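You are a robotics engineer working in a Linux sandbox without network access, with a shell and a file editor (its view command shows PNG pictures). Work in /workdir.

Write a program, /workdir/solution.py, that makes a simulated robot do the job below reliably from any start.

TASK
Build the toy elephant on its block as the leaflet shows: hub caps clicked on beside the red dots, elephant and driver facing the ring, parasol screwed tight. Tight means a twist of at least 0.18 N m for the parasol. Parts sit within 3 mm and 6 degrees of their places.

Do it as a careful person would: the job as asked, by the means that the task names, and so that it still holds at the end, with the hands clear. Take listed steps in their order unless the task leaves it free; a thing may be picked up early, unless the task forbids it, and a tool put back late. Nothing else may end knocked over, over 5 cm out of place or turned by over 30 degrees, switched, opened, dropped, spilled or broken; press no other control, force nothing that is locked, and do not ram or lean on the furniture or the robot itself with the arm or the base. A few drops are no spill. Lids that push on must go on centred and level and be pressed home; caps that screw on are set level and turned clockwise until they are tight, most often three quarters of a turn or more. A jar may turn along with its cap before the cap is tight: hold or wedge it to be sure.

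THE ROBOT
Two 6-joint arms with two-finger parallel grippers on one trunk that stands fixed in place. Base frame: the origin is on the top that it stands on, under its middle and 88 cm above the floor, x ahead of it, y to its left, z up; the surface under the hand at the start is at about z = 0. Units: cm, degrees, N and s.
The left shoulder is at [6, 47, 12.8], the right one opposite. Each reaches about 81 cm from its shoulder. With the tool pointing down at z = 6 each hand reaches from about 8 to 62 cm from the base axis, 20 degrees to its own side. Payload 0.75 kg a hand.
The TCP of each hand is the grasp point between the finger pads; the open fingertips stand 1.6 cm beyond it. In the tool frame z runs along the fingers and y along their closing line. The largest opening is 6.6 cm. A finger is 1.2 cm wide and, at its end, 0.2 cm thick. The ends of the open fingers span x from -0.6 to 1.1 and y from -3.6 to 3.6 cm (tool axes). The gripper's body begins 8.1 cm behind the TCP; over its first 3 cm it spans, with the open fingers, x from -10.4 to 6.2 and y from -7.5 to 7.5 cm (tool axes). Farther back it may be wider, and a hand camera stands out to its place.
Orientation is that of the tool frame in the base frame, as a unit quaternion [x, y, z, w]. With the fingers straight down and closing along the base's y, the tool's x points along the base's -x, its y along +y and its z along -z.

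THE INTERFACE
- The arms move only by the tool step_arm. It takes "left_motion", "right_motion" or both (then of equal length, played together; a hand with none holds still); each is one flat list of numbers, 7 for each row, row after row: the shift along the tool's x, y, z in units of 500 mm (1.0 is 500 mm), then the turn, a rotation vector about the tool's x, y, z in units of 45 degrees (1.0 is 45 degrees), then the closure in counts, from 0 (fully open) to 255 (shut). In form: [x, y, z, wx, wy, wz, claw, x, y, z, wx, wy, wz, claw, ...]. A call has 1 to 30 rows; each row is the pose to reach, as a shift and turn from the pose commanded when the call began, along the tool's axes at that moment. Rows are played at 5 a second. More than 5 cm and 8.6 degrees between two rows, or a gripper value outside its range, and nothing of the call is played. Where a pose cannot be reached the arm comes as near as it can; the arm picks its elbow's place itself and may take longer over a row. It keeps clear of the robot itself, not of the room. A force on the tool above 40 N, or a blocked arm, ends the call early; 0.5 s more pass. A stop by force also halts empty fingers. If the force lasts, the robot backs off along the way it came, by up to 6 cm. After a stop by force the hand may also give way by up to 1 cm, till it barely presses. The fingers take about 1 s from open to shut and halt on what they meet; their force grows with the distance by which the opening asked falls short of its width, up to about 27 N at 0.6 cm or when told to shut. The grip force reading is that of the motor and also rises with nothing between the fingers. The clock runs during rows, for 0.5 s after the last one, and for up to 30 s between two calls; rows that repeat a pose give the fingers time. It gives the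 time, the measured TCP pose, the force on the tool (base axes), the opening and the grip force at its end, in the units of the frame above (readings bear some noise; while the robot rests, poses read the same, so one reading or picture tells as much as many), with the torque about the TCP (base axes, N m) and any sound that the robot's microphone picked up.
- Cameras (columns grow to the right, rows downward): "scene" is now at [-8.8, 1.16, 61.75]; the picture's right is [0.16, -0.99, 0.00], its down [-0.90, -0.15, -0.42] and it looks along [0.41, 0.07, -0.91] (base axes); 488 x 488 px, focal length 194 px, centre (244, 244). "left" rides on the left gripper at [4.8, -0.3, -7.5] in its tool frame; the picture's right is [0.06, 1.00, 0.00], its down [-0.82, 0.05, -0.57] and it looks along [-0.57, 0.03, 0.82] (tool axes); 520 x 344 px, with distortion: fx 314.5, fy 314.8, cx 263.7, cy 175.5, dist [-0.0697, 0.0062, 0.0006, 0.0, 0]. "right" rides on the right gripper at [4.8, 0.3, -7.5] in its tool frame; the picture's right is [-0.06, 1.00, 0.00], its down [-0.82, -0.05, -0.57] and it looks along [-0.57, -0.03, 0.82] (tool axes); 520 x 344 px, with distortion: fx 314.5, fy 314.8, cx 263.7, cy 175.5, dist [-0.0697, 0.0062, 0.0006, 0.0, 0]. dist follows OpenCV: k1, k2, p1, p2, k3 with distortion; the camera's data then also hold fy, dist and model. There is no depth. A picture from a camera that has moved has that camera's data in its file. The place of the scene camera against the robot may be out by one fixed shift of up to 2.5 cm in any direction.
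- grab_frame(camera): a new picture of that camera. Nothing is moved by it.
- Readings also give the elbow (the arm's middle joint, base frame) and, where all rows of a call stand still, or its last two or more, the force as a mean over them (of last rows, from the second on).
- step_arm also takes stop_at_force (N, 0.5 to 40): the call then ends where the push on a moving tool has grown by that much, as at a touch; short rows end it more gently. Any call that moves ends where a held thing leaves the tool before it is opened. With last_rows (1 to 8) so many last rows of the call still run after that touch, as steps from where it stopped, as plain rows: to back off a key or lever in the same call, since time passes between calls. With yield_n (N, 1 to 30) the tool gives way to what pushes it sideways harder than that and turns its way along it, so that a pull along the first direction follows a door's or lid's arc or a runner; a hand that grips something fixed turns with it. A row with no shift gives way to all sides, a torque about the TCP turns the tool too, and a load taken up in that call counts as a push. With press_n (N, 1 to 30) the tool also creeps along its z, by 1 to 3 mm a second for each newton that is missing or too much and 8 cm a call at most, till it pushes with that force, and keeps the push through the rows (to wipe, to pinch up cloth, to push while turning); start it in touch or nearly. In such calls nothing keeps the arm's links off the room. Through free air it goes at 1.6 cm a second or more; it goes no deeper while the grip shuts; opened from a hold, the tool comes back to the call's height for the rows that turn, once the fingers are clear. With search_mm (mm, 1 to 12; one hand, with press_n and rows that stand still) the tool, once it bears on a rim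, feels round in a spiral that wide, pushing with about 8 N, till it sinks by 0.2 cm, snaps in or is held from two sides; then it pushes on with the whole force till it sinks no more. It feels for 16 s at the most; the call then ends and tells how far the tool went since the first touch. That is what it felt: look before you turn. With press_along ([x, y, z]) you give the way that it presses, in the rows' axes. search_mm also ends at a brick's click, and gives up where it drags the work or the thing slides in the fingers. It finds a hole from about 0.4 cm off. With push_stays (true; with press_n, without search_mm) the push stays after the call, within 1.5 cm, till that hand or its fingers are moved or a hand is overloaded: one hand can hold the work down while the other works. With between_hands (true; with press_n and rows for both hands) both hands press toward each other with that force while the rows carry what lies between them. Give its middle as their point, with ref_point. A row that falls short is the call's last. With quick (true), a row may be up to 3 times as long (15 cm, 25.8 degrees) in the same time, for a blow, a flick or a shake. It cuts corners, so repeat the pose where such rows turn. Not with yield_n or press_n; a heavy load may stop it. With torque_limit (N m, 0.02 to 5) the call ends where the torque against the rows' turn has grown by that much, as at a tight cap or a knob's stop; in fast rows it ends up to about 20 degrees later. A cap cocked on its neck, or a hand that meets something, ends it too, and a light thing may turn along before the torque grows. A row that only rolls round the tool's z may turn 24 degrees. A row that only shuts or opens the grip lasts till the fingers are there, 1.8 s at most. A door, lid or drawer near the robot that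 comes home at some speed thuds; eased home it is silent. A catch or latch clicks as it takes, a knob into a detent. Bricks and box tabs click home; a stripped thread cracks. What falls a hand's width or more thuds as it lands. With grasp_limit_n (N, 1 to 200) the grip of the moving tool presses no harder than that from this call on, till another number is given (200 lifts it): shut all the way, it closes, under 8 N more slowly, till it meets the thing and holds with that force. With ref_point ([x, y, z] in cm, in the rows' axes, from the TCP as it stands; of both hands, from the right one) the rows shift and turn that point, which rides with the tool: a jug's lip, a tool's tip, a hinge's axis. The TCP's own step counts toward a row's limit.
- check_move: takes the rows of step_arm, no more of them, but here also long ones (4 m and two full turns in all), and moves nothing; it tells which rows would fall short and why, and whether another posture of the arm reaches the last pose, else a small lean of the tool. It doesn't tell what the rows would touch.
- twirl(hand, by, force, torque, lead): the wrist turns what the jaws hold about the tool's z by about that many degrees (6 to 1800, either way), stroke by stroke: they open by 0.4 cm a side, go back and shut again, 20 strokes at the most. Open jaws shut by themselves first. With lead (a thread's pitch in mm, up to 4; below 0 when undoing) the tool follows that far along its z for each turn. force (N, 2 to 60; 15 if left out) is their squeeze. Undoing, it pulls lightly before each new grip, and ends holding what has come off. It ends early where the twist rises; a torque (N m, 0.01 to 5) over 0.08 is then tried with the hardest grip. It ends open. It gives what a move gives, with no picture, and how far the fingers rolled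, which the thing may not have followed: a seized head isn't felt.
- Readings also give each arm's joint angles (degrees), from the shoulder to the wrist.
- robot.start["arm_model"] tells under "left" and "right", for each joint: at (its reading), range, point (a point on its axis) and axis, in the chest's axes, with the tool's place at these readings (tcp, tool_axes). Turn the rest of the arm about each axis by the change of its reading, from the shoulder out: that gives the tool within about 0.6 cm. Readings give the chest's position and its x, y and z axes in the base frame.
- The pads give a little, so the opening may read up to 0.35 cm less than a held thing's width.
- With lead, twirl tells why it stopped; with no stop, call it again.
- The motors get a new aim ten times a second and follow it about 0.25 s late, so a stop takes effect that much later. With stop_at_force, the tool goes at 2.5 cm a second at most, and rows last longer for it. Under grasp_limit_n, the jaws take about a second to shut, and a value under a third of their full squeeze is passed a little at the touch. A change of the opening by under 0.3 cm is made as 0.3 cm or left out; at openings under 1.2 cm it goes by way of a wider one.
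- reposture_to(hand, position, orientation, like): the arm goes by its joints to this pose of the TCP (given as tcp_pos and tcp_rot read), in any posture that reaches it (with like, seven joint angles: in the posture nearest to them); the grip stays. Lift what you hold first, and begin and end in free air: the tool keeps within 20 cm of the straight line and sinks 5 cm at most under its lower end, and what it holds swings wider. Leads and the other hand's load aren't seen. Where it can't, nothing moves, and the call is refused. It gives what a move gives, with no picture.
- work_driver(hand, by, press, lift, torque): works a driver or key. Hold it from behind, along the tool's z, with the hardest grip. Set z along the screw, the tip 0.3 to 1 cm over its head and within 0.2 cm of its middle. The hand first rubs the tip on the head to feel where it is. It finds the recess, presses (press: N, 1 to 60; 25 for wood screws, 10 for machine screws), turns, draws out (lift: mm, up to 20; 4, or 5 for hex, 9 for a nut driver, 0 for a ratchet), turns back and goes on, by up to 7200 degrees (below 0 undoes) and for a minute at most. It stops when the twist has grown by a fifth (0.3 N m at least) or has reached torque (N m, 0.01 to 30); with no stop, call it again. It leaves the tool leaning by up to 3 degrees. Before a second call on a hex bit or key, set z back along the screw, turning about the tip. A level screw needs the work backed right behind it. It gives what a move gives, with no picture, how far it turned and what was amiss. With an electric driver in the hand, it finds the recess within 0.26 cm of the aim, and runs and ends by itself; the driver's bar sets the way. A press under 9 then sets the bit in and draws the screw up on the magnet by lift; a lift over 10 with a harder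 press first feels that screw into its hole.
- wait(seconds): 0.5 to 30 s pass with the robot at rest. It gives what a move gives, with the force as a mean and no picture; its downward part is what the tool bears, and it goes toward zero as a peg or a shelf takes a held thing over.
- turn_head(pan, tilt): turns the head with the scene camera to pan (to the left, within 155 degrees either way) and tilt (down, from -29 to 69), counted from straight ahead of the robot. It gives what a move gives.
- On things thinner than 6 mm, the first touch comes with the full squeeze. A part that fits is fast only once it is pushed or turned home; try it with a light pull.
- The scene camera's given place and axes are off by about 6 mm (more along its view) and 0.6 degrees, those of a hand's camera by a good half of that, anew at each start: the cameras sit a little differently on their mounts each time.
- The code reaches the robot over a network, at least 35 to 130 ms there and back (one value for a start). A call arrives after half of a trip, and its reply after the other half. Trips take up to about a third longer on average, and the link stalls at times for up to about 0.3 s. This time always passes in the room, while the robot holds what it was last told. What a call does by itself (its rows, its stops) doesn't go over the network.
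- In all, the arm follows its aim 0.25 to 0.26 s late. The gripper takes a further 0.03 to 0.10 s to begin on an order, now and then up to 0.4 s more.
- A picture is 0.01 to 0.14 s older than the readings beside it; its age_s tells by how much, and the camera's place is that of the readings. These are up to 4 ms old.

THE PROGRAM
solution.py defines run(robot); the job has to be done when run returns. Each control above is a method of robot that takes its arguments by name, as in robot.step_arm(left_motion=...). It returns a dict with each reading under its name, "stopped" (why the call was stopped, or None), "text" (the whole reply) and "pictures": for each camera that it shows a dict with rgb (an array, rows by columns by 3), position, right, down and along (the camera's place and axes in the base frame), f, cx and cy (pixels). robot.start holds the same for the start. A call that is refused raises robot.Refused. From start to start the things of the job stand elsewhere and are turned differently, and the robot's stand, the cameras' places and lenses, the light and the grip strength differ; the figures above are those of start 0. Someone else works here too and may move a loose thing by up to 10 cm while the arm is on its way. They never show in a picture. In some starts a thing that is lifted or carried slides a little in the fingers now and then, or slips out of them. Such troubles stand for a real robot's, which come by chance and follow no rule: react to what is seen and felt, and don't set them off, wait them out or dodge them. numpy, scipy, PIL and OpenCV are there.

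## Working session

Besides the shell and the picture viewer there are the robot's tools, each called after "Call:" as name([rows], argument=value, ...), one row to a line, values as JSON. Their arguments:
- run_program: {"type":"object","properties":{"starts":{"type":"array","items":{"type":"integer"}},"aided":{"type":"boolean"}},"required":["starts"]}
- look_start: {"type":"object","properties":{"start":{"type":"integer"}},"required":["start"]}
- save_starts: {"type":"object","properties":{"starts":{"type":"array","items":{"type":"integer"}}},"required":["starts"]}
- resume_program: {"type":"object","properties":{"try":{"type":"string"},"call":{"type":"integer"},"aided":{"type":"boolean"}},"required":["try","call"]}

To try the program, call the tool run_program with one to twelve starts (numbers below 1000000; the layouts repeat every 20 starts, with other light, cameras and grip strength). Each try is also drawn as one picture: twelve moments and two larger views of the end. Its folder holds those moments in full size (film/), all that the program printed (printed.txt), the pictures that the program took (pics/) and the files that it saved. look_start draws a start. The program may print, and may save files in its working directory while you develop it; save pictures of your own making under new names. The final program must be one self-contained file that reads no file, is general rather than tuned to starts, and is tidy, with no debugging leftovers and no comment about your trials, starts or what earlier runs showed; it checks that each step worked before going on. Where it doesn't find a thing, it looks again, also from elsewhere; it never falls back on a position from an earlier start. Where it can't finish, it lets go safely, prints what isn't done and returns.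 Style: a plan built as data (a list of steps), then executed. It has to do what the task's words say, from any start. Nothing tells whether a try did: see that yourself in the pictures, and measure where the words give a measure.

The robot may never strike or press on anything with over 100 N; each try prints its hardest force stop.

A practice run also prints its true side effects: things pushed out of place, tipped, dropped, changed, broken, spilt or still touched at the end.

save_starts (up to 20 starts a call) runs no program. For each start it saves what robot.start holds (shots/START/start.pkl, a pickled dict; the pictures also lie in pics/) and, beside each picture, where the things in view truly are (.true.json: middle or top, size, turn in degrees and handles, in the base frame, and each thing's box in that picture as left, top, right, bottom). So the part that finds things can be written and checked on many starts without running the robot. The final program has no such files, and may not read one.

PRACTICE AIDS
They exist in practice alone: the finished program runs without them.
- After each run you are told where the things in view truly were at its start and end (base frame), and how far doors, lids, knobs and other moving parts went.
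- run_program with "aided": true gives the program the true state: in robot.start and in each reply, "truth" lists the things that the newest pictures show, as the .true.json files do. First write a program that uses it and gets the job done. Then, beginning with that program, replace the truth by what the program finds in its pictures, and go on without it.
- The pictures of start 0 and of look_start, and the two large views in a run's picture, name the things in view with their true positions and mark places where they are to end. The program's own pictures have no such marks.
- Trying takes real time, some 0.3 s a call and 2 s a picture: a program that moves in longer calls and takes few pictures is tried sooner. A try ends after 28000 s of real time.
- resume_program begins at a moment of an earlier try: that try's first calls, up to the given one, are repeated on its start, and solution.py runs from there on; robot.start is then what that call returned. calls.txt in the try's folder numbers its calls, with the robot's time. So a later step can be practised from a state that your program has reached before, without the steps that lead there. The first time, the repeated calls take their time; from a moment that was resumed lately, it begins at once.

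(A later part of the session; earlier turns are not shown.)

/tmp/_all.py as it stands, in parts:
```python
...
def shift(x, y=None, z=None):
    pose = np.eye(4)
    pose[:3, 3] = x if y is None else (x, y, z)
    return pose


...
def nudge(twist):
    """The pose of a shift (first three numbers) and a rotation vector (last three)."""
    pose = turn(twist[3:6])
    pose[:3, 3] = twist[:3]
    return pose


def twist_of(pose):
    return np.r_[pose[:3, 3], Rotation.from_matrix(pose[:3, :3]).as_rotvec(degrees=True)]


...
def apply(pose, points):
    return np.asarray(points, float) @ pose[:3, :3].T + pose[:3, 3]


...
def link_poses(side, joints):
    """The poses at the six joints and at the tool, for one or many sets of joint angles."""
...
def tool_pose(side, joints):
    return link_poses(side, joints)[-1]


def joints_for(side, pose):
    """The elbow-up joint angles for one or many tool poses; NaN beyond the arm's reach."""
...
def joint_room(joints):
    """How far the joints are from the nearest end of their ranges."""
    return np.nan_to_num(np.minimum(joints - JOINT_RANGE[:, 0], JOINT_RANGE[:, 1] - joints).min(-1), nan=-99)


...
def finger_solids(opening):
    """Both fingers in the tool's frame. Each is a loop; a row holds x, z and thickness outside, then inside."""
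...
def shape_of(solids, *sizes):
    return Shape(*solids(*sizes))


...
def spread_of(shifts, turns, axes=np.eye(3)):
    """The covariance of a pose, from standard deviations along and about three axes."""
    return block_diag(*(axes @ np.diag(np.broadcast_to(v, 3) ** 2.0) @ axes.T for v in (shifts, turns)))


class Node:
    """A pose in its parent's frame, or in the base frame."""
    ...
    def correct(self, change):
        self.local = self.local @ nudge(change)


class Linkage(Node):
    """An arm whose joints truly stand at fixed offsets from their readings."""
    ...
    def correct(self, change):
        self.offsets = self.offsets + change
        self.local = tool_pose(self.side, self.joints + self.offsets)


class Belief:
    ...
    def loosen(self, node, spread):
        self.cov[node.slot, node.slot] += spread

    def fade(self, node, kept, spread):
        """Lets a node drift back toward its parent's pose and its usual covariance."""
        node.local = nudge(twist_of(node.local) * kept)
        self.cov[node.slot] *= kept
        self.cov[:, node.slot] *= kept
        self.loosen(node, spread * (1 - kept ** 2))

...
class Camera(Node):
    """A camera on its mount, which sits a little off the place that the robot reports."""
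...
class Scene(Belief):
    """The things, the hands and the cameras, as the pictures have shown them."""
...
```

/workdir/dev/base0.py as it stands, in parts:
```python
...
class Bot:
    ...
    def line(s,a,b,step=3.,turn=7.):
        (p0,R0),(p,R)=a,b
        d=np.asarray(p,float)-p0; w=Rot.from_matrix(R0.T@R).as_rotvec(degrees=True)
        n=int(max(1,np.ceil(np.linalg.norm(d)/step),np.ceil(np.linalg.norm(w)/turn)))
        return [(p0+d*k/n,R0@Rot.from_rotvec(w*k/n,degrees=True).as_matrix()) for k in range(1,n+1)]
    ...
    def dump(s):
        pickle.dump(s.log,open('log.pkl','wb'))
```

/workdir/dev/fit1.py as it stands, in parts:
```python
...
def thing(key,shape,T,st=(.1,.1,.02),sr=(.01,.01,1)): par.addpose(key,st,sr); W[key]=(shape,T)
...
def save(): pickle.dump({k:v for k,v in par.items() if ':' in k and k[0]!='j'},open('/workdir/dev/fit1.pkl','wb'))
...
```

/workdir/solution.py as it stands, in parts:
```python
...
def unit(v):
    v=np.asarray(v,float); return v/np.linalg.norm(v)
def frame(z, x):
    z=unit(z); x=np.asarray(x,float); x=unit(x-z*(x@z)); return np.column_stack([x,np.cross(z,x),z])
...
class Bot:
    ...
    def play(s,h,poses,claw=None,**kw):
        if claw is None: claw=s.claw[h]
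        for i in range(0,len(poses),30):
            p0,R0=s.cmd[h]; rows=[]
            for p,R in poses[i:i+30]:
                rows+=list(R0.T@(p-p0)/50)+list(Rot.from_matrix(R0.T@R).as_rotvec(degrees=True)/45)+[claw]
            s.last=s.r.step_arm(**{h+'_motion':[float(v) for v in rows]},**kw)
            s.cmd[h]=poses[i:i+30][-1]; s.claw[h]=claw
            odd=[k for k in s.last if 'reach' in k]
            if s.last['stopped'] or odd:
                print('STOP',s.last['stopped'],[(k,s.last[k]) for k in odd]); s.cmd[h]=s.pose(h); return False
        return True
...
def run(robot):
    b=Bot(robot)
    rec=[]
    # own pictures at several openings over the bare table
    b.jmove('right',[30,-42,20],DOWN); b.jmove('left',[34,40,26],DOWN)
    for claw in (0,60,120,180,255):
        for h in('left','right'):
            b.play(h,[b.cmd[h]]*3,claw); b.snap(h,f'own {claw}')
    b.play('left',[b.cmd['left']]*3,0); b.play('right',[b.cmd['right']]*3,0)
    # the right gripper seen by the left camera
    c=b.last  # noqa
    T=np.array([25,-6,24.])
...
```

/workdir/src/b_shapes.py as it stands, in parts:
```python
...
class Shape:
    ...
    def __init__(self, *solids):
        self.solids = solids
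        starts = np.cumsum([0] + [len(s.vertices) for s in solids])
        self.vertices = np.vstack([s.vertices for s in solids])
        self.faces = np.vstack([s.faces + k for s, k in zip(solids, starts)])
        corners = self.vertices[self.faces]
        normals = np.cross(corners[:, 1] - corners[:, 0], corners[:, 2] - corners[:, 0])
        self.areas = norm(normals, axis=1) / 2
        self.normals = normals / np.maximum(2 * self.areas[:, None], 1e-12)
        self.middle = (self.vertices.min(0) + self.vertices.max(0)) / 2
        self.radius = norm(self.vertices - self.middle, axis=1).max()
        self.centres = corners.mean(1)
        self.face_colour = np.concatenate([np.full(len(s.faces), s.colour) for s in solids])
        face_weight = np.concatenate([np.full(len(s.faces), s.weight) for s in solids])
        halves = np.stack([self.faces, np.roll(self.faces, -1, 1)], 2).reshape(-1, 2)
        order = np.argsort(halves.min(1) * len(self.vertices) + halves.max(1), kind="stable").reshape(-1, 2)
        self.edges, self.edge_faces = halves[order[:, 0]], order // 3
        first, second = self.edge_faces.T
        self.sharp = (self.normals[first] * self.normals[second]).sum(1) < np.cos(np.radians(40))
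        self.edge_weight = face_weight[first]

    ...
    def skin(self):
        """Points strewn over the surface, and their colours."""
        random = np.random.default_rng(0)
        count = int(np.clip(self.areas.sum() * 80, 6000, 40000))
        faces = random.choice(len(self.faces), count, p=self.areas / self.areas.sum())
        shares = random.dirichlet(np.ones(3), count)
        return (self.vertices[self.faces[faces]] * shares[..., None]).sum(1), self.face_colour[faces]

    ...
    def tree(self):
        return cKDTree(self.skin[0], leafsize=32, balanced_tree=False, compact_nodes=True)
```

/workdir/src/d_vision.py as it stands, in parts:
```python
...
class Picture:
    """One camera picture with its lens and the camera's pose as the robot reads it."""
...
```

View /tmp/a.png

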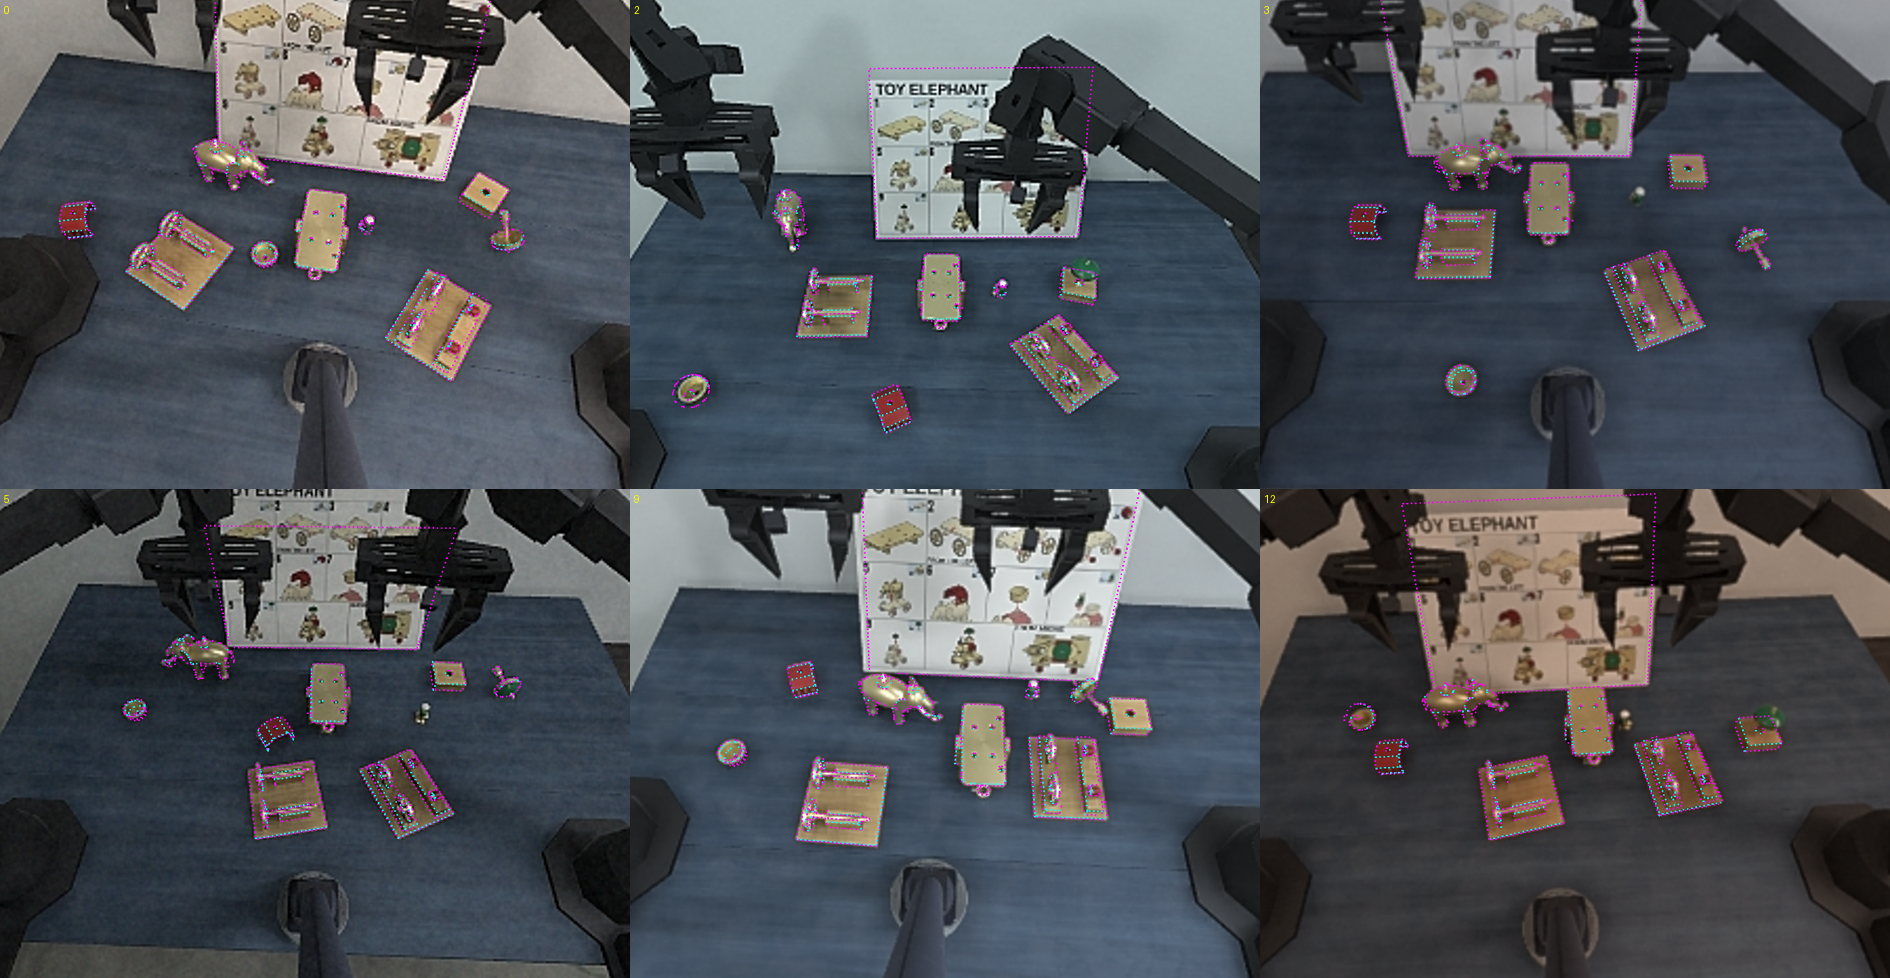

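```bash
cd /workdir; python3 - <<'E'
import json,glob
for s in range(20):
    for t in json.load(open(f'/workdir/shots/{s}/pics/000_scene.true.json'))['things']:
        if 'leaflet' in t['name']: print(s,t['size'],t['centre'],end='; ')
E
cat > src/g_hand.py <<'E'
# ---------------------------------------------------------------- moving a hand

FULL_OPENING = 6.6
PARKED = np.array([0, -25, 100, 0, 105, 0.0])
SWAY = spread_of(0.08, 0.2)
JITTER = spread_of(0.008, 0.04)
# Balls round the gripper's body in the tool's frame: x, y, z and radius.
HAND_BALLS = np.array([*((0, y, -8.8, 2.9) for y in (-5.6, -2.8, 0, 2.8, 5.6)), (5.2, 0, -8.4, 1.9),
                       (-4.5, 0, -11.5, 3.0), (-8.4, 0, -12.0, 3.8), (0, 0, -13, 4.0), (0, 0, -17, 4.0),
                       (0, 0, -21, 4.8)])


class Trouble(Exception):
    """Something did not go as it should."""


@lru_cache(maxsize=64)
def finger_balls(opening):
    """Small balls along the edges of both fingers."""
    rings = np.array([solid.vertices.reshape(-1, 4, 3) for solid in finger_solids(opening)])
    tip, root = rings[:, [0, 1]][:, :, 2:], rings[:, [7, 2]][:, :, 2:]
    shares = np.array([0, 0.05, 0.11, 0.18, 0.27, 0.38, 0.5, 0.65, 0.82, 1])
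    rails = tip + (root - tip) * shares[:, None, None, None, None]
    points = np.concatenate([rails, rails.mean(2, keepdims=True)], 2).reshape(-1, 3)
    roots = [(x, side * (opening / 2 + 1.7), -5.6, 1.5) for x in (-1.5, 1.5) for side in (1, -1)]
    return np.vstack([np.c_[points, 0.02 * (1.6 - points[:, 2])], roots])


@lru_cache(maxsize=64)
def shape_balls(shape):
    """Balls strewn evenly over a shape."""
    size = shape.radius / 6
    _, first = np.unique(np.round(shape.skin[0] / size), axis=0, return_index=True)
    return np.c_[shape.skin[0][first], np.full(len(first), 0.1)]


class Hand:
    """One arm with its gripper and camera."""

    def __init__(self, robot, scene, side):
        self.robot, self.scene, self.side = robot, scene, side
        self.linkage = scene.add(Linkage(side), np.diag([1.0, 1.0, 1.0, 2.2, 2.2, 2.2]) ** 2)
        self.tool = scene.add(Node(parent=self.linkage), SWAY)
        mount = inv(self.read_pose(robot.start)) @ Picture(robot.start["pictures"][side]).read_pose
        self.camera = scene.add(Camera(side, mount, self.tool), spread_of((0.2, 0.2, 0.35), 0.25))
        self.linkage.joints = joints_for(side, self.read_pose(robot.start))
        self.take_reading(robot.start)
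        self.aim, self.claw, self.held = self.joints, 0, None
        # Friction leaves each joint this far from its aim after it has moved down, and after it has moved up.
        self.lag = np.array([(0.14, 1.9, 0.4, 0.22, 0.24, 0.24), (-0.14, 0.0, -0.4, -0.22, -0.24, -0.24)])
        scene.hands[side] = self

    @property
    def joints(self):
        return self.linkage.joints

    @property
    def fingers(self):
        return shape_of(finger_solids, self.opening)

    @property
    def other(self):
        return self.scene.hands[SIDES[1 - SIDES.index(self.side)]]

    def read_pose(self, reply):
        pose = shift(reply[f"{self.side}_tcp_pos"])
        pose[:3, :3] = Rotation.from_quat(reply[f"{self.side}_tcp_rot"]).as_matrix()
        return pose

    def take_reading(self, reply):
        self.opening = reply[f"{self.side}_opening"]
        self.force = np.array(reply[f"{self.side}_ft_force"])
        self.take_pose(self.read_pose(reply))

    def take_pose(self, read_pose):
        joints = joints_for(self.side, read_pose)
        self.scene.fade(self.tool, np.exp(-norm(joints - self.joints) / 120), SWAY)
        self.scene.loosen(self.tool, JITTER)
        self.linkage.joints = joints
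        self.linkage.correct(0)

    def joints_to(self, pose):
        """The joint readings at which the tool truly has this pose, or these poses."""
        return joints_for(self.side, pose @ inv(self.tool.local)) - self.linkage.offsets

    def pose_at(self, joints):
        return tool_pose(self.side, joints + self.linkage.offsets) @ self.tool.local

    def call(self, method, **arguments):
        reply = getattr(self.robot, method)(**arguments)
        for hand in self.scene.hands.values():
            hand.take_reading(reply)
        self.reply = reply
        return reply

    def play(self, aims, **options):
        """Plays one row for each set of joint aims; tells whether the arm went through with them."""
        for first in range(0, len(aims), 30):
            poses = inv(tool_pose(self.side, self.aim)) @ tool_pose(self.side, np.array(aims[first:first + 30]))
            rows = [(*twist_of(pose) / np.repeat([50, 45], 3), self.claw) for pose in poses]
            reply = self.call("step_arm", **{f"{self.side}_motion": np.ravel(rows).tolist()}, **options)
            self.aim = aims[first:first + 30][-1]
            if reply["stopped"] or any("reach" in key for key in reply):
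                self.relax()
                return False
        return True

    def relax(self):
        """Makes the arm's aim known again, by aiming where it stands."""
        self.aim = self.joints - self.lag.mean(0)
        pose = tool_pose(self.side, self.aim)
        self.call("reposture_to", hand=self.side, position=pose[:3, 3].tolist(),
                  orientation=Rotation.from_matrix(pose[:3, :3]).as_quat().tolist())

    def follow(self, path, pace=1.0, free=True, **options):
        """Moves through joint readings, each joint aimed ahead by its friction."""
        path = spaced(self.side, np.vstack([self.joints, path]), pace)
        moves = path[-1] - path[max(len(path) - 4, 0)]
        way = np.tanh(np.diff(path, axis=0) / 0.02 * min(len(path) - 1, 3))
        middle, half = self.lag.mean(0), (self.lag[0] - self.lag[1]) / 2
        aims = path[1:] - middle + half * way
        ending = [aims[-1], aims[-1], path[-1] - middle] if free else [aims[-1]]
        done = self.play([path[0] - middle + half * way[0], *aims, *ending], **options)
        if done and free:
            sure = np.flatnonzero((abs(moves) > 0.12) & (abs(way[-1]) > 0.9))
            self.lag[(moves[sure] > 0).astype(int), sure] += 0.5 * np.clip(self.joints - path[-1], -0.4, 0.4)[sure]
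        return done

    def line_to(self, pose, start=None):
        """Joint readings along a straight way to a pose."""
        start = self.tool.pose if start is None else start
        step = twist_of(inv(start) @ pose)
        count = int(max(norm(step[:3]) / 0.5, norm(step[3:]) / 3)) + 1
        return self.joints_to(np.array([start @ nudge(step * (k + 1) / count) for k in range(count)]))

    def glide(self, pose, pace=0.3, **options):
        path = self.line_to(pose)
        if joint_room(path).min() < 0:
            raise Trouble(f"the {self.side} hand cannot reach there")
        return self.follow(path, pace, **options)

    def error_at(self, pose, point):
        """How far a point of the tool, in cm, and the tool's axes, in degrees, are from a pose."""
        off = inv(self.tool.pose) @ pose
        return norm(apply(off, point) - point), norm(twist_of(off)[3:])

    def settle(self, pose, point=np.zeros(3), within=0.04, pace=0.3):
        """Goes straight to a pose and corrects until the readings agree."""
        for _ in range(5):
            distance, angle = self.error_at(pose, point)
            if distance < within and angle < 0.4 + 3 * within:
                break
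            if not self.glide(pose, pace):
                raise Trouble(f"the {self.side} hand met something")

    def grip(self, opening, limit=200):
        self.claw = int(round(255 * (1 - np.clip(opening / FULL_OPENING, 0, 1))))
        self.play([self.aim] * 3, grasp_limit_n=limit)

    # ------------------------------------------------------------ keeping clear

    def balls(self, joints, opening, load):
        """Balls round the arm and its load at many joint readings: their middles, and their radii."""
        links = link_poses(self.side, joints + self.linkage.offsets)
        tools = links[-1] @ self.tool.local
        balls = [HAND_BALLS, finger_balls(round(opening, 1))]
        if load:
            carried = shape_balls(load[0].shape)
            balls.append(np.c_[apply(load[1], carried[:, :3]), carried[:, 3]])
        balls = np.vstack(balls)
        middles = balls[:, :3] @ np.swapaxes(tools[:, :3, :3], 1, 2) + tools[:, None, :3, 3]
        elbow, wrist = links[2][:, None, :3, 3], links[4][:, None, :3, 3]
        forearm = elbow + (wrist - elbow) * np.linspace(0, 0.85, 6)[:, None]
        return np.concatenate([middles, forearm], 1), np.r_[balls[:, 3], np.full(6, 4.8)]

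    def load(self):
        return (self.held, self.held.local) if self.held else None

    def clearance(self, joints, opening=None, load=None, but=(), most=3.0, alone=False):
        """The room between the arm and all else at many joint readings; up to `most`, and negative out of reach."""
        joints = np.atleast_2d(joints)
        reached = joint_room(joints) >= 0
        middles, radii = self.balls(np.where(reached[:, None], joints, PARKED),
                                    self.opening if opening is None else opening, load)
        room = np.minimum(middles[..., 2] - radii, most)
        bodies = [(thing.shape, thing.pose) for thing in self.scene.things.values()
                  if thing.found and thing not in but and thing is not self.held]
        for shape, pose in [(shape_of(mast_solids), np.eye(4)), *bodies]:
            points = apply(inv(pose), middles)
            near = norm(np.maximum(abs(points - shape.middle) - shape.half, 0), axis=2) - radii < room
            distances = shape.tree.query(points[near], distance_upper_bound=most + 5, eps=0.1)[0]
            room[near] = np.minimum(room[near], distances - np.broadcast_to(radii, near.shape)[near])
        if not alone:
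            others, other_radii = self.other.balls(self.other.joints[None], self.other.opening, None)
            for large in (other_radii > 1, other_radii <= 1):
                distances, nearest = cKDTree(others[0, large]).query(middles, k=[1, 2, 3], distance_upper_bound=15)
                gaps = (distances - np.r_[other_radii[large], 0][nearest]).min(2) - radii
                room = np.minimum(room, gaps - 1.0)
        return np.where(reached, room.min(1), -9)

    def route(self, goal, margin=1.5):
        """A way through free air to these joint readings, as a list of such readings."""
        stops = [self.joints, goal, PARKED]
        for end in (self.joints, goal):
            pose = self.pose_at(end)
            inward = unit((SHOULDER[self.side] - pose[:3, 3]) * (1, 1, 0))
            ways = [*(Z * up + inward * back for up, back in ((4, 0), (9, 1), (15, 4), (22, 9), (5, 7), (12, 14))),
                    -5 * pose[:3, 2], -11 * pose[:3, 2]]
            stops += list(self.joints_to(np.array([shift(way) @ pose for way in ways])))
            stops += [end + (0, -lift, 0, 0, 0, 0) for lift in (12, 30)]
        stops = np.array(stops)
        rooms = self.clearance(stops, load=self.load())
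        usable = [k for k in range(len(stops)) if k < 2 or rooms[k] > margin]
        queue, reached = [(0.0, 0.0, [0])], set()
        while queue:
            _, length, way = heapq.heappop(queue)
            if way[-1] in reached or (len(way) > 1 and not self.is_clear(stops, rooms, way[-2:], margin)):
                continue
            if way[-1] == 1:
                return stops[way[1:]]
            reached.add(way[-1])
            for k in usable:
                if k not in reached:
                    total = length + travel(stops[way[-1]], stops[k]) + 5
                    heapq.heappush(queue, (total + travel(stops[k], goal), total, way + [k]))
        raise Trouble(f"the {self.side} hand finds no free way")

    def is_clear(self, stops, rooms, leg, margin):
        """Whether a leg keeps the margin, or near its ends at least the room that they have."""
        path = spaced(self.side, stops[leg], 0.3, ease=False)
        needed = np.full(len(path), float(margin))
        for end, steps in zip(leg, (np.arange(len(path)), np.arange(len(path))[::-1])):
            needed = np.minimum(needed, min(rooms[end] - 0.05, 0.7 * rooms[end]) + 0.12 * steps)
        return all((self.clearance(path[k::4], load=self.load(), most=margin + 0.1) >= needed[k::4]).all()
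                   for k in (2, 0, 1, 3) if k < len(path))

    def travel_to(self, joints, margin=1.5):
        if not self.follow(self.route(joints, margin), 0.75 if self.held else 1.0):
            raise Trouble(f"the {self.side} hand was stopped on its way")

    def park(self):
        if abs(self.joints - PARKED).max() > 5:
            self.travel_to(PARKED)


def travel(joints, others):
    return norm((joints - others) * (1, 1, 0.8, 0.4, 0.4, 0.25))


def spaced(side, path, pace, ease=True):
    """A path of joint angles cut into rows; at pace 1 a row goes 3.2 cm or 6 degrees at the most."""
    counts = abs(np.diff(path, axis=0)).max(1).astype(int) + 1
    fine = np.vstack([path[:1], *(np.linspace(a, b, n + 1)[1:] for a, b, n in zip(path, path[1:], counts))])
    poses = tool_pose(side, fine)
    lengths = np.maximum(norm(np.diff(poses[:, :3, 3], axis=0), axis=1) / 3.2,
                         np.degrees(norm(np.diff(poses[:, :3, :3], axis=0), axis=(1, 2))) / np.sqrt(2) / 6)
    run = np.r_[0, np.cumsum(lengths + 1e-9)] / pace
    speeds = np.ones(int(run[-1]) + 1 + 2 * ease)
    if ease:
        speeds = np.minimum(speeds, 0.34 * np.minimum(np.arange(len(speeds)) + 1, len(speeds) - np.arange(len(speeds))))
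    marks = np.r_[0, np.cumsum(speeds)] / speeds.sum() * run[-1]
    return np.column_stack([np.interp(marks, run, column) for column in fine.T])


E
python3 - <<'E'
t=open('/workdir/src/b_shapes.py').read()
t=t.replace('''        self.radius = norm(''','''        self.half = self.vertices.max(0) - self.middle
        self.radius = norm(''')
open('/workdir/src/b_shapes.py','w').write(t)
E
cat > dev/build.py <<'E'
"""build.py [extra files...]: solution.py = src/*.py + extra (dev hooks / experiments)"""
import glob,sys
text=''.join(open(f).read() for f in sorted(glob.glob('/workdir/src/*.py')))
text=text.rstrip('\n')+'\n'
for f in sys.argv[1:]: text+='\n\n'+open(f).read()
open('/workdir/solution.py','w').write(text); compile(text,'solution.py','exec'); print(len(text.splitlines()),'lines')
E
cat > dev/x_settle.py <<'E'
import time
np.set_printoptions(precision=2,suppress=True,linewidth=170)
def run(robot):
    sc=Scene(); L,R=(Hand(robot,sc,s) for s in SIDES)
    for h in (L,R):
        t=h.robot.start['clock']; h.relax(); print('relax',h.joints-h.aim,h.reply['clock'],h.reply['stopped'])
        h.park(); print('park',h.joints-PARKED,h.reply['clock'])
    print(robot.turn_head(pan=0,tilt=55)['clock']); robot.grab_frame(camera='scene')
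    rng=np.random.default_rng(0); h=R
    for T in (frame([24,-9,22],[0,.5,-.86],[0,-1,0]),frame([33,-2,24],[0,.1,-1],[-1,0,0])):
        h.travel_to(h.joints_to(T)); print('arrive',twist_of(inv(T)@h.tool.pose),h.reply['clock'])
        for k in range(10):
            G=shift(rng.normal(size=3)*[1,.1,.3][k%3])@T; errs=[]
            for i in range(4):
                h.glide(G); errs.append(h.error_at(G,np.zeros(3))[0])
            a=h.tool.pose; h.call('wait',seconds=3); 
            print(k,np.array(errs),'drift',h.error_at(a,np.zeros(3))[0].round(3),'t',h.reply['clock'])
        print(h.lag)
    a=h.tool.pose; h.relax(); print('relax',h.error_at(a,np.zeros(3)),h.reply['clock'],h.reply['text'])
    h.grip(2.0); print(h.opening,h.reply['clock']); h.grip(0,10); print(h.reply['text'])
E
python3 dev/build.py dev/x_settle.py
```

```text
0 [42.0, 19.3, 26.5] [48.7, 3.6, 13.3]; 2 [42.0, 19.3, 26.5] [63.7, -9.0, 13.3]; 3 [42.0, 19.3, 26.5] [55.5, 8.9, 13.3]; 4 [42.0, 19.3, 26.5] [65.0, -0.1, 13.3]; 5 [42.0, 19.3, 26.5] [64.1, -1.0, 13.3]; 6 [42.0, 19.3, 26.5] [50.0, 2.4, 13.3]; 8 [42.0, 19.3, 26.5] [60.0, 5.9, 13.3]; 9 [42.0, 19.3, 26.5] [49.0, -7.0, 13.3]; 10 [42.0, 19.3, 26.5] [64.7, -0.5, 13.3]; 11 [42.0, 19.3, 26.5] [47.8, -6.1, 13.3]; 12 [42.0, 19.3, 26.5] [53.7, 0.9, 13.3]; 13 [42.0, 19.3, 26.5] [53.8, -5.4, 13.3]; 14 [42.0, 19.3, 26.5] [63.8, -3.5, 13.3]; 15 [42.0, 19.3, 26.5] [63.2, -2.0, 13.3]; 16 [42.0, 19.3, 26.5] [59.7, -0.8, 13.3]; 17 [42.0, 19.3, 26.5] [49.6, -7.8, 13.3]; 18 [42.0, 19.3, 26.5] [54.0, -1.4, 13.3]; 19 [42.0, 19.3, 26.5] [54.8, -3.4, 13.3]; 1333 lines
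```

Call:
run_program(starts=[1,22])

```text
start 1: the program crashed; ended at 208 s after 88 calls; force stops 0; side effects: none; picture: runs/008_start1/film.png
truly, at the start (base frame, cm): wheeled axle middle [23.8, 14.8, 3.0], turned 121.0 degrees; spoked wheel middle [11.0, -14.7, 3.0], turned -12.0 degrees; wheeled axle middle [29.6, 18.4, 3.0], turned 121.0 degrees; spoked wheel middle [17.7, -16.1, 3.0], turned -12.0 degrees; brass elephant middle [36.1, 36.0, 5.0], turned 103.0 degrees; red saddle middle [21.3, 33.7, 1.7], turned -173.0 degrees; round seat middle [12.2, 30.2, 1.0], turned 162.0 degrees; elephant driver middle [22.7, -8.4, 2.0], turned -107.0 degrees; red hub cap middle [9.8, -20.8, 3.0], turned -11.0 degrees; red hub cap middle [16.4, -22.2, 3.0], turned -11.0 degrees; parasol middle [32.0, -18.6, 4.4], turned -104.0 degrees; axle rest middle [26.6, 16.8, 1.6], turned -59.0 degrees; parasol block middle [32.0, -18.6, 1.0], turned -104.0 degrees
truly, at the end (base frame, cm): wheeled axle middle [23.8, 14.8, 3.0], turned 121.0 degrees; spoked wheel middle [11.0, -14.7, 3.0], turned -12.0 degrees; wheeled axle middle [29.6, 18.4, 3.0], turned 121.0 degrees; spoked wheel middle [17.7, -16.1, 3.0], turned -12.0 degrees; brass elephant middle [36.1, 36.0, 5.0], turned 103.0 degrees; red saddle middle [21.3, 33.7, 1.7], turned -173.0 degrees; round seat middle [12.2, 30.2, 1.0], turned 162.0 degrees; elephant driver middle [22.7, -8.4, 2.0], turned -107.0 degrees; red hub cap middle [9.8, -20.8, 3.0], turned -11.0 degrees; red hub cap middle [16.4, -22.2, 3.0], turned -11.0 degrees; parasol middle [32.0, -18.6, 4.4], turned -104.0 degrees; toy cart middle [21.8, 3.0, 4.7], turned -90.0 degrees; toy elephant leaflet middle [49.9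, -1.9, 13.3], turned -90.0 degrees; parasol block middle [32.0, -18.6, 1.0], turned -104.0 degrees; axle rest middle [26.6, 16.8, 1.6], turned -59.0 degrees; wheel rack middle [13.9, -18.4, 1.2], turned -102.0 degrees
relax [-0.12  0.89  0.06  0.25 -0.09  0.04] 0.8 None
park [ 0.13 -0.24  0.08 -0.12  0.04  0.33] 3.5
relax [-0.05  0.96 -0.03 -0.    0.02 -0.05] 4.4 None
park [-0.08 -0.89  0.48  0.12 -0.05 -0.16] 6.6
7.8
arrive [0.1  0.01 0.3  0.02 0.51 0.08] 13.0
0 [0.37 0.12 0.08 0.06] drift 0.045 t 25.1
1 [0.17 0.17 0.09 0.06] drift 0.064 t 36.9
2 [0.17 0.13 0.11 0.2 ] drift 0.032 t 48.5
3 [0.2  0.11 0.04 0.15] drift 0.022 t 60.4
4 [0.16 0.17 0.1  0.06] drift 0.022 t 72.4
5 [0.11 0.01 0.13 0.05] drift 0.099 t 84.0
6 [0.11 0.11 0.07 0.04] drift 0.042 t 95.9
7 [0.06 0.1  0.08 0.07] drift 0.04 t 107.7
8 [0.13 0.02 0.06 0.05] drift 0.033 t 119.4
9 [0.08 0.08 0.02 0.05] drift 0.02 t 131.2
[[ 0.22  1.71  0.73 -0.04  0.1   0.29]
 [-0.24  0.22  0.05 -0.22 -0.02 -0.19]]
arrive [-0.1  -0.04 -0.3  -0.02  0.    0.  ] 136.3
0 [0.78 0.66 0.25 0.47] drift 0.046 t 148.1
1 [0.23 0.44 0.1  0.2 ] drift 0.09 t 160.1
2 [0.44 0.14 0.71 0.07] drift 0.142 t 171.7
3 [0.33 0.84 0.35 0.25] drift 0.036 t 184.1
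4 [0.76 0.87 0.57 0.51] drift 0.201 t 196.3
5 [0.72 0.09 0.11 0.91] drift 0.045 t 208.2
Traceback (most recent call last):
  File "solution.py", line 1328, in run
    h.glide(G); errs.append(h.error_at(G,np.zeros(3))[0])
    ~~~~~~~^^^
  File "solution.py", line 1188, in glide
    raise Trouble(f"the {self.side} hand cannot reach there")
<run_path>.Trouble: the right hand cannot reach there

start 22: the program crashed; ended at 209 s after 88 calls; force stops 0; side effects: none; picture: runs/008_start22/film.png
truly, at the start (base frame, cm): wheeled axle middle [33.1, 16.6, 3.0], turned 92.0 degrees; spoked wheel middle [21.9, -22.0, 3.0], turned 34.0 degrees; wheeled axle middle [39.9, 16.9, 3.0], turned 92.0 degrees; spoked wheel middle [27.5, -18.2, 3.0], turned 34.0 degrees; brass elephant middle [53.9, 28.6, 5.0], turned -76.0 degrees; red saddle middle [17.3, 5.2, 1.7], turned 25.0 degrees; round seat middle [19.2, 35.9, 1.0], turned 179.0 degrees; elephant driver middle [40.2, -12.8, 2.0], turned 145.0 degrees; red hub cap middle [25.4, -27.1, 3.0], turned 34.0 degrees; red hub cap middle [31.0, -23.4, 3.0], turned 34.0 degrees; parasol middle [41.8, -27.7, 4.4], turned -101.0 degrees; axle rest middle [36.4, 16.9, 1.6], turned -88.0 degrees; toy cart middle [36.8, -2.0, 4.7], turned -90.0 degrees; wheel rack middle [26.5, -22.5, 1.2], turned -56.0 degrees; parasol block middle [41.8, -27.7, 1.0], turned -101.0 degrees; toy elephant leaflet middle [63.7, -9.0, 13.3], turned -88.0 degrees
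truly, at the end (base frame, cm): wheeled axle middle [33.1, 16.6, 3.0], turned 92.0 degrees; spoked wheel middle [21.9, -22.0, 3.0], turned 34.0 degrees; wheeled axle middle [39.9, 16.9, 3.0], turned 92.0 degrees; spoked wheel middle [27.5, -18.2, 3.0], turned 34.0 degrees; brass elephant middle [53.9, 28.6, 5.0], turned -76.0 degrees; red saddle middle [17.3, 5.2, 1.7], turned 25.0 degrees; round seat middle [19.2, 35.9, 1.0], turned 179.0 degrees; elephant driver middle [40.2, -12.8, 2.0], turned 145.0 degrees; red hub cap middle [25.4, -27.1, 3.0], turned 34.0 degrees; red hub cap middle [31.0, -23.4, 3.0], turned 34.0 degrees; parasol middle [41.8, -27.7, 4.4], turned -101.0 degrees; toy cart middle [36.8, -2.0, 4.7], turned -90.0 degrees; axle rest middle [36.4, 16.9, 1.6], turned -88.0 degrees; wheel rack middle [26.5, -22.5, 1.2], turned -56.0 degrees; toy elephant leaflet middle [63.7, -9.0, 13.3], turned -88.0 degrees; parasol block middle [41.8, -27.7, 1.0], turned -101.0 degrees
relax [-0.01  1.04 -0.01 -0.01  0.08 -0.01] 0.8 None
park [-0.05 -1.01  0.49 -0.    0.06  0.06] 4.6
relax [-0.01  0.88  0.17  0.   -0.11  0.11] 5.4 None
park [-0.3  -0.57  0.13  0.    0.1  -0.29] 10.0
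11.2
arrive [ 0.28  0.01  0.23 -0.14  0.51  0.12] 16.3
0 [0.42 0.15 0.12 0.21] drift 0.024 t 28.1
1 [0.04 0.04 0.07 0.12] drift 0.01 t 39.6
2 [0.15 0.06 0.11 0.09] drift 0.024 t 51.4
3 [0.06 0.06 0.04 0.08] drift 0.033 t 63.2
4 [0.24 0.08 0.11 0.17] drift 0.022 t 74.9
5 [0.1  0.05 0.1  0.11] drift 0.032 t 86.4
6 [0.12 0.24 0.07 0.08] drift 0.041 t 98.2
7 [0.04 0.08 0.06 0.04] drift 0.041 t 109.9
8 [0.14 0.1  0.1  0.1 ] drift 0.032 t 121.4
9 [0.08 0.2  0.02 0.08] drift 0.057 t 133.3
[[ 0.11  1.89  0.83  0.04  0.19  0.13]
 [-0.13  0.09  0.05 -0.11 -0.12 -0.3 ]]
arrive [ 0.02  0.   -0.04 -0.02 -0.01  0.11] 138.3
0 [0.72 0.25 0.33 0.17] drift 0.032 t 150.0
1 [0.24 0.06 0.04 0.19] drift 0.02 t 161.8
2 [0.11 0.23 0.31 0.2 ] drift 0.046 t 173.3
3 [0.1  0.21 0.13 0.1 ] drift 0.014 t 185.2
4 [0.3  0.09 0.09 0.24] drift 0.028 t 197.3
5 [0.28 0.35 0.1  0.23] drift 0.02 t 208.9
Traceback (most recent call last):
  File "solution.py", line 1328, in run
    h.glide(G); errs.append(h.error_at(G,np.zeros(3))[0])
    ~~~~~~~^^^
  File "solution.py", line 1188, in glide
    raise Trouble(f"the {self.side} hand cannot reach there")
<run_path>.Trouble: the right hand cannot reach there
```

```bash
cd /workdir; cat > dev/x_hyst.py <<'E'
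import pickle
def run(robot):
    sc=Scene(); L,R=(Hand(robot,sc,s) for s in SIDES)
    for h in (L,R): h.relax(); h.park()
    h=R; rec=[]
    def go(aims,tag):
        h.play(aims); rec.append((tag,h.reply['clock'],np.array(aims),h.joints.copy(),h.reply['right_joint angles'],h.reply['right_tcp_pos']))
    for T in (frame([24,-9,12],[0,.5,-.86],[0,-1,0]),frame([33,-2,19],[0,.1,-1],[-1,0,0])):
        h.travel_to(h.joints_to(T)); base=h.aim.copy(); amp=np.array([.45,2.0,1.0,.7,.7,.7])
        for u in np.r_[np.arange(0,1,.1),np.arange(1,-1,-.1),np.arange(-1,1,.1)]: go([base+amp*u],'stair')
        for rep in range(3):
            for u in (-1,1):
                for n in (1,4,12)[rep:rep+1]:
                    go(list(np.linspace(h.aim,base+amp*u,n+1)[1:]),f'jump{n}'); go([h.aim],'hold'); go([h.aim],'hold')
                    a=h.aim; go([base+amp*u*.55],'relax'); go([h.aim],'hold')
    pickle.dump(rec,open('rec.pkl','wb'))
E
python3 dev/build.py dev/x_hyst.py
```

```text
1329 lines
```

Call:
run_program(starts=[1,22])

```text
start 1: the program ran to its end; ended at 160 s after 166 calls; force stops 0; side effects: none; picture: runs/009_start1/film.png
truly, at the start (base frame, cm): wheeled axle middle [23.8, 14.8, 3.0], turned 121.0 degrees; spoked wheel middle [11.0, -14.7, 3.0], turned -12.0 degrees; wheeled axle middle [29.6, 18.4, 3.0], turned 121.0 degrees; spoked wheel middle [17.7, -16.1, 3.0], turned -12.0 degrees; brass elephant middle [36.1, 36.0, 5.0], turned 103.0 degrees; red saddle middle [21.3, 33.7, 1.7], turned -173.0 degrees; round seat middle [12.2, 30.2, 1.0], turned 162.0 degrees; elephant driver middle [22.7, -8.4, 2.0], turned -107.0 degrees; red hub cap middle [9.8, -20.8, 3.0], turned -11.0 degrees; red hub cap middle [16.4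, -22.2, 3.0], turned -11.0 degrees; parasol middle [32.0, -18.6, 4.4], turned -104.0 degrees; axle rest middle [26.6, 16.8, 1.6], turned -59.0 degrees; parasol block middle [32.0, -18.6, 1.0], turned -104.0 degrees
truly, at the end (base frame, cm): wheeled axle middle [23.8, 14.8, 3.0], turned 121.0 degrees; spoked wheel middle [11.0, -14.7, 3.0], turned -12.0 degrees; wheeled axle middle [29.6, 18.4, 3.0], turned 121.0 degrees; spoked wheel middle [17.7, -16.1, 3.0], turned -12.0 degrees; brass elephant middle [36.1, 36.0, 5.0], turned 103.0 degrees; red saddle middle [21.3, 33.7, 1.7], turned -173.0 degrees; round seat middle [12.2, 30.2, 1.0], turned 162.0 degrees; elephant driver middle [22.7, -8.4, 2.0], turned -107.0 degrees; red hub cap middle [9.8, -20.8, 3.0], turned -11.0 degrees; red hub cap middle [16.4, -22.2, 3.0], turned -11.0 degrees; parasol middle [32.0, -18.6, 4.4], turned -104.0 degrees; toy cart middle [21.8, 3.0, 4.7], turned -90.0 degrees; toy elephant leaflet middle [49.9, -1.9, 13.3], turned -90.0 degrees; parasol block middle [32.0, -18.6, 1.0], turned -104.0 degrees; axle rest middle [26.6, 16.8, 1.6], turned -59.0 degrees; wheel rack middle [13.9, -18.4, 1.2], turned -102.0 degrees

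start 22: the program ran to its end; ended at 159 s after 166 calls; force stops 0; side effects: none; picture: runs/009_start22/film.png
truly, at the start (base frame, cm): wheeled axle middle [33.1, 16.6, 3.0], turned 92.0 degrees; spoked wheel middle [21.9, -22.0, 3.0], turned 34.0 degrees; wheeled axle middle [39.9, 16.9, 3.0], turned 92.0 degrees; spoked wheel middle [27.5, -18.2, 3.0], turned 34.0 degrees; brass elephant middle [53.9, 28.6, 5.0], turned -76.0 degrees; red saddle middle [17.3, 5.2, 1.7], turned 25.0 degrees; round seat middle [19.2, 35.9, 1.0], turned 179.0 degrees; elephant driver middle [40.2, -12.8, 2.0], turned 145.0 degrees; red hub cap middle [25.4, -27.1, 3.0], turned 34.0 degrees; red hub cap middle [31.0, -23.4, 3.0], turned 34.0 degrees; parasol middle [41.8, -27.7, 4.4], turned -101.0 degrees; axle rest middle [36.4, 16.9, 1.6], turned -88.0 degrees; toy cart middle [36.8, -2.0, 4.7], turned -90.0 degrees; wheel rack middle [26.5, -22.5, 1.2], turned -56.0 degrees; parasol block middle [41.8, -27.7, 1.0], turned -101.0 degrees; toy elephant leaflet middle [63.7, -9.0, 13.3], turned -88.0 degrees
truly, at the end (base frame, cm): wheeled axle middle [33.1, 16.6, 3.0], turned 92.0 degrees; spoked wheel middle [21.9, -22.0, 3.0], turned 34.0 degrees; wheeled axle middle [39.9, 16.9, 3.0], turned 92.0 degrees; spoked wheel middle [27.5, -18.2, 3.0], turned 34.0 degrees; brass elephant middle [53.9, 28.6, 5.0], turned -76.0 degrees; red saddle middle [17.3, 5.2, 1.7], turned 25.0 degrees; round seat middle [19.2, 35.9, 1.0], turned 179.0 degrees; elephant driver middle [40.2, -12.8, 2.0], turned 145.0 degrees; red hub cap middle [25.4, -27.1, 3.0], turned 34.0 degrees; red hub cap middle [31.0, -23.4, 3.0], turned 34.0 degrees; parasol middle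 [41.8, -27.7, 4.4], turned -101.0 degrees; toy cart middle [36.8, -2.0, 4.7], turned -90.0 degrees; axle rest middle [36.4, 16.9, 1.6], turned -88.0 degrees; wheel rack middle [26.5, -22.5, 1.2], turned -56.0 degrees; parasol block middle [41.8, -27.7, 1.0], turned -101.0 degrees; toy elephant leaflet middle [63.7, -9.0, 13.3], turned -88.0 degrees
```

```bash
cd /workdir; cat > dev/plot.py <<'E'
import numpy as np
from PIL import Image, ImageDraw
def plots(panels,cols,w=600,h=280,out='/tmp/a.png'):
    W=Image.new('RGB',(cols*w,((len(panels)+cols-1)//cols)*h),'white'); D=ImageDraw.Draw(W)
    for k,(title,series) in enumerate(panels):
        ox,oy=k%cols*w,k//cols*h
        xs=np.concatenate([s[0] for s in series]); ys=np.concatenate([s[1] for s in series])
        x0,x1,y0,y1=xs.min(),xs.max(),ys.min(),ys.max()
        f=lambda x,y:(ox+40+(x-x0)/(x1-x0+1e-9)*(w-50),oy+h-15-(y-y0)/(y1-y0+1e-9)*(h-35))
        for v in np.linspace(y0,y1,5): D.line([f(x0,v),f(x1,v)],fill=(220,220,220)); D.text((ox+2,f(x0,v)[1]-5),'%.2f'%v,fill='black')
        D.text((ox+50,oy+2),title+'  x %.2f..%.2f'%(x0,x1),fill='black')
        for (x,y),c in zip(series,['red','blue','green','orange','black']):
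            P=[f(a,b) for a,b in zip(x,y)]; D.line(P,fill=c)
            for p in P: D.ellipse([p[0]-1.5,p[1]-1.5,p[0]+1.5,p[1]+1.5],fill=c)
    W.save(out)
E
python3 - <<'E'
import sys; sys.path.insert(0,'dev')
from plot import *
import pickle
P=[]
recs=[pickle.load(open(f'runs/009_start{s}/rec.pkl','rb')) for s in (1,22)]
for j in range(6):
    for part in (recs[0][:80],recs[1][:80],recs[0][80:]):
        t=np.array([r[1] for r in part]); a=np.array([r[2][-1][j] for r in part]); q=np.array([r[3][j] for r in part]); jr=np.array([np.array(r[4])[[0,1,3,4,5,6]][j] for r in part])
        P.append((f'j{j+1} {a[0]:.1f}',[(t,a-a[0]),(t,q-a[0]),(t,jr-a[0])]))
plots(P,3,640,230)
E
```

```text
(no output)
```

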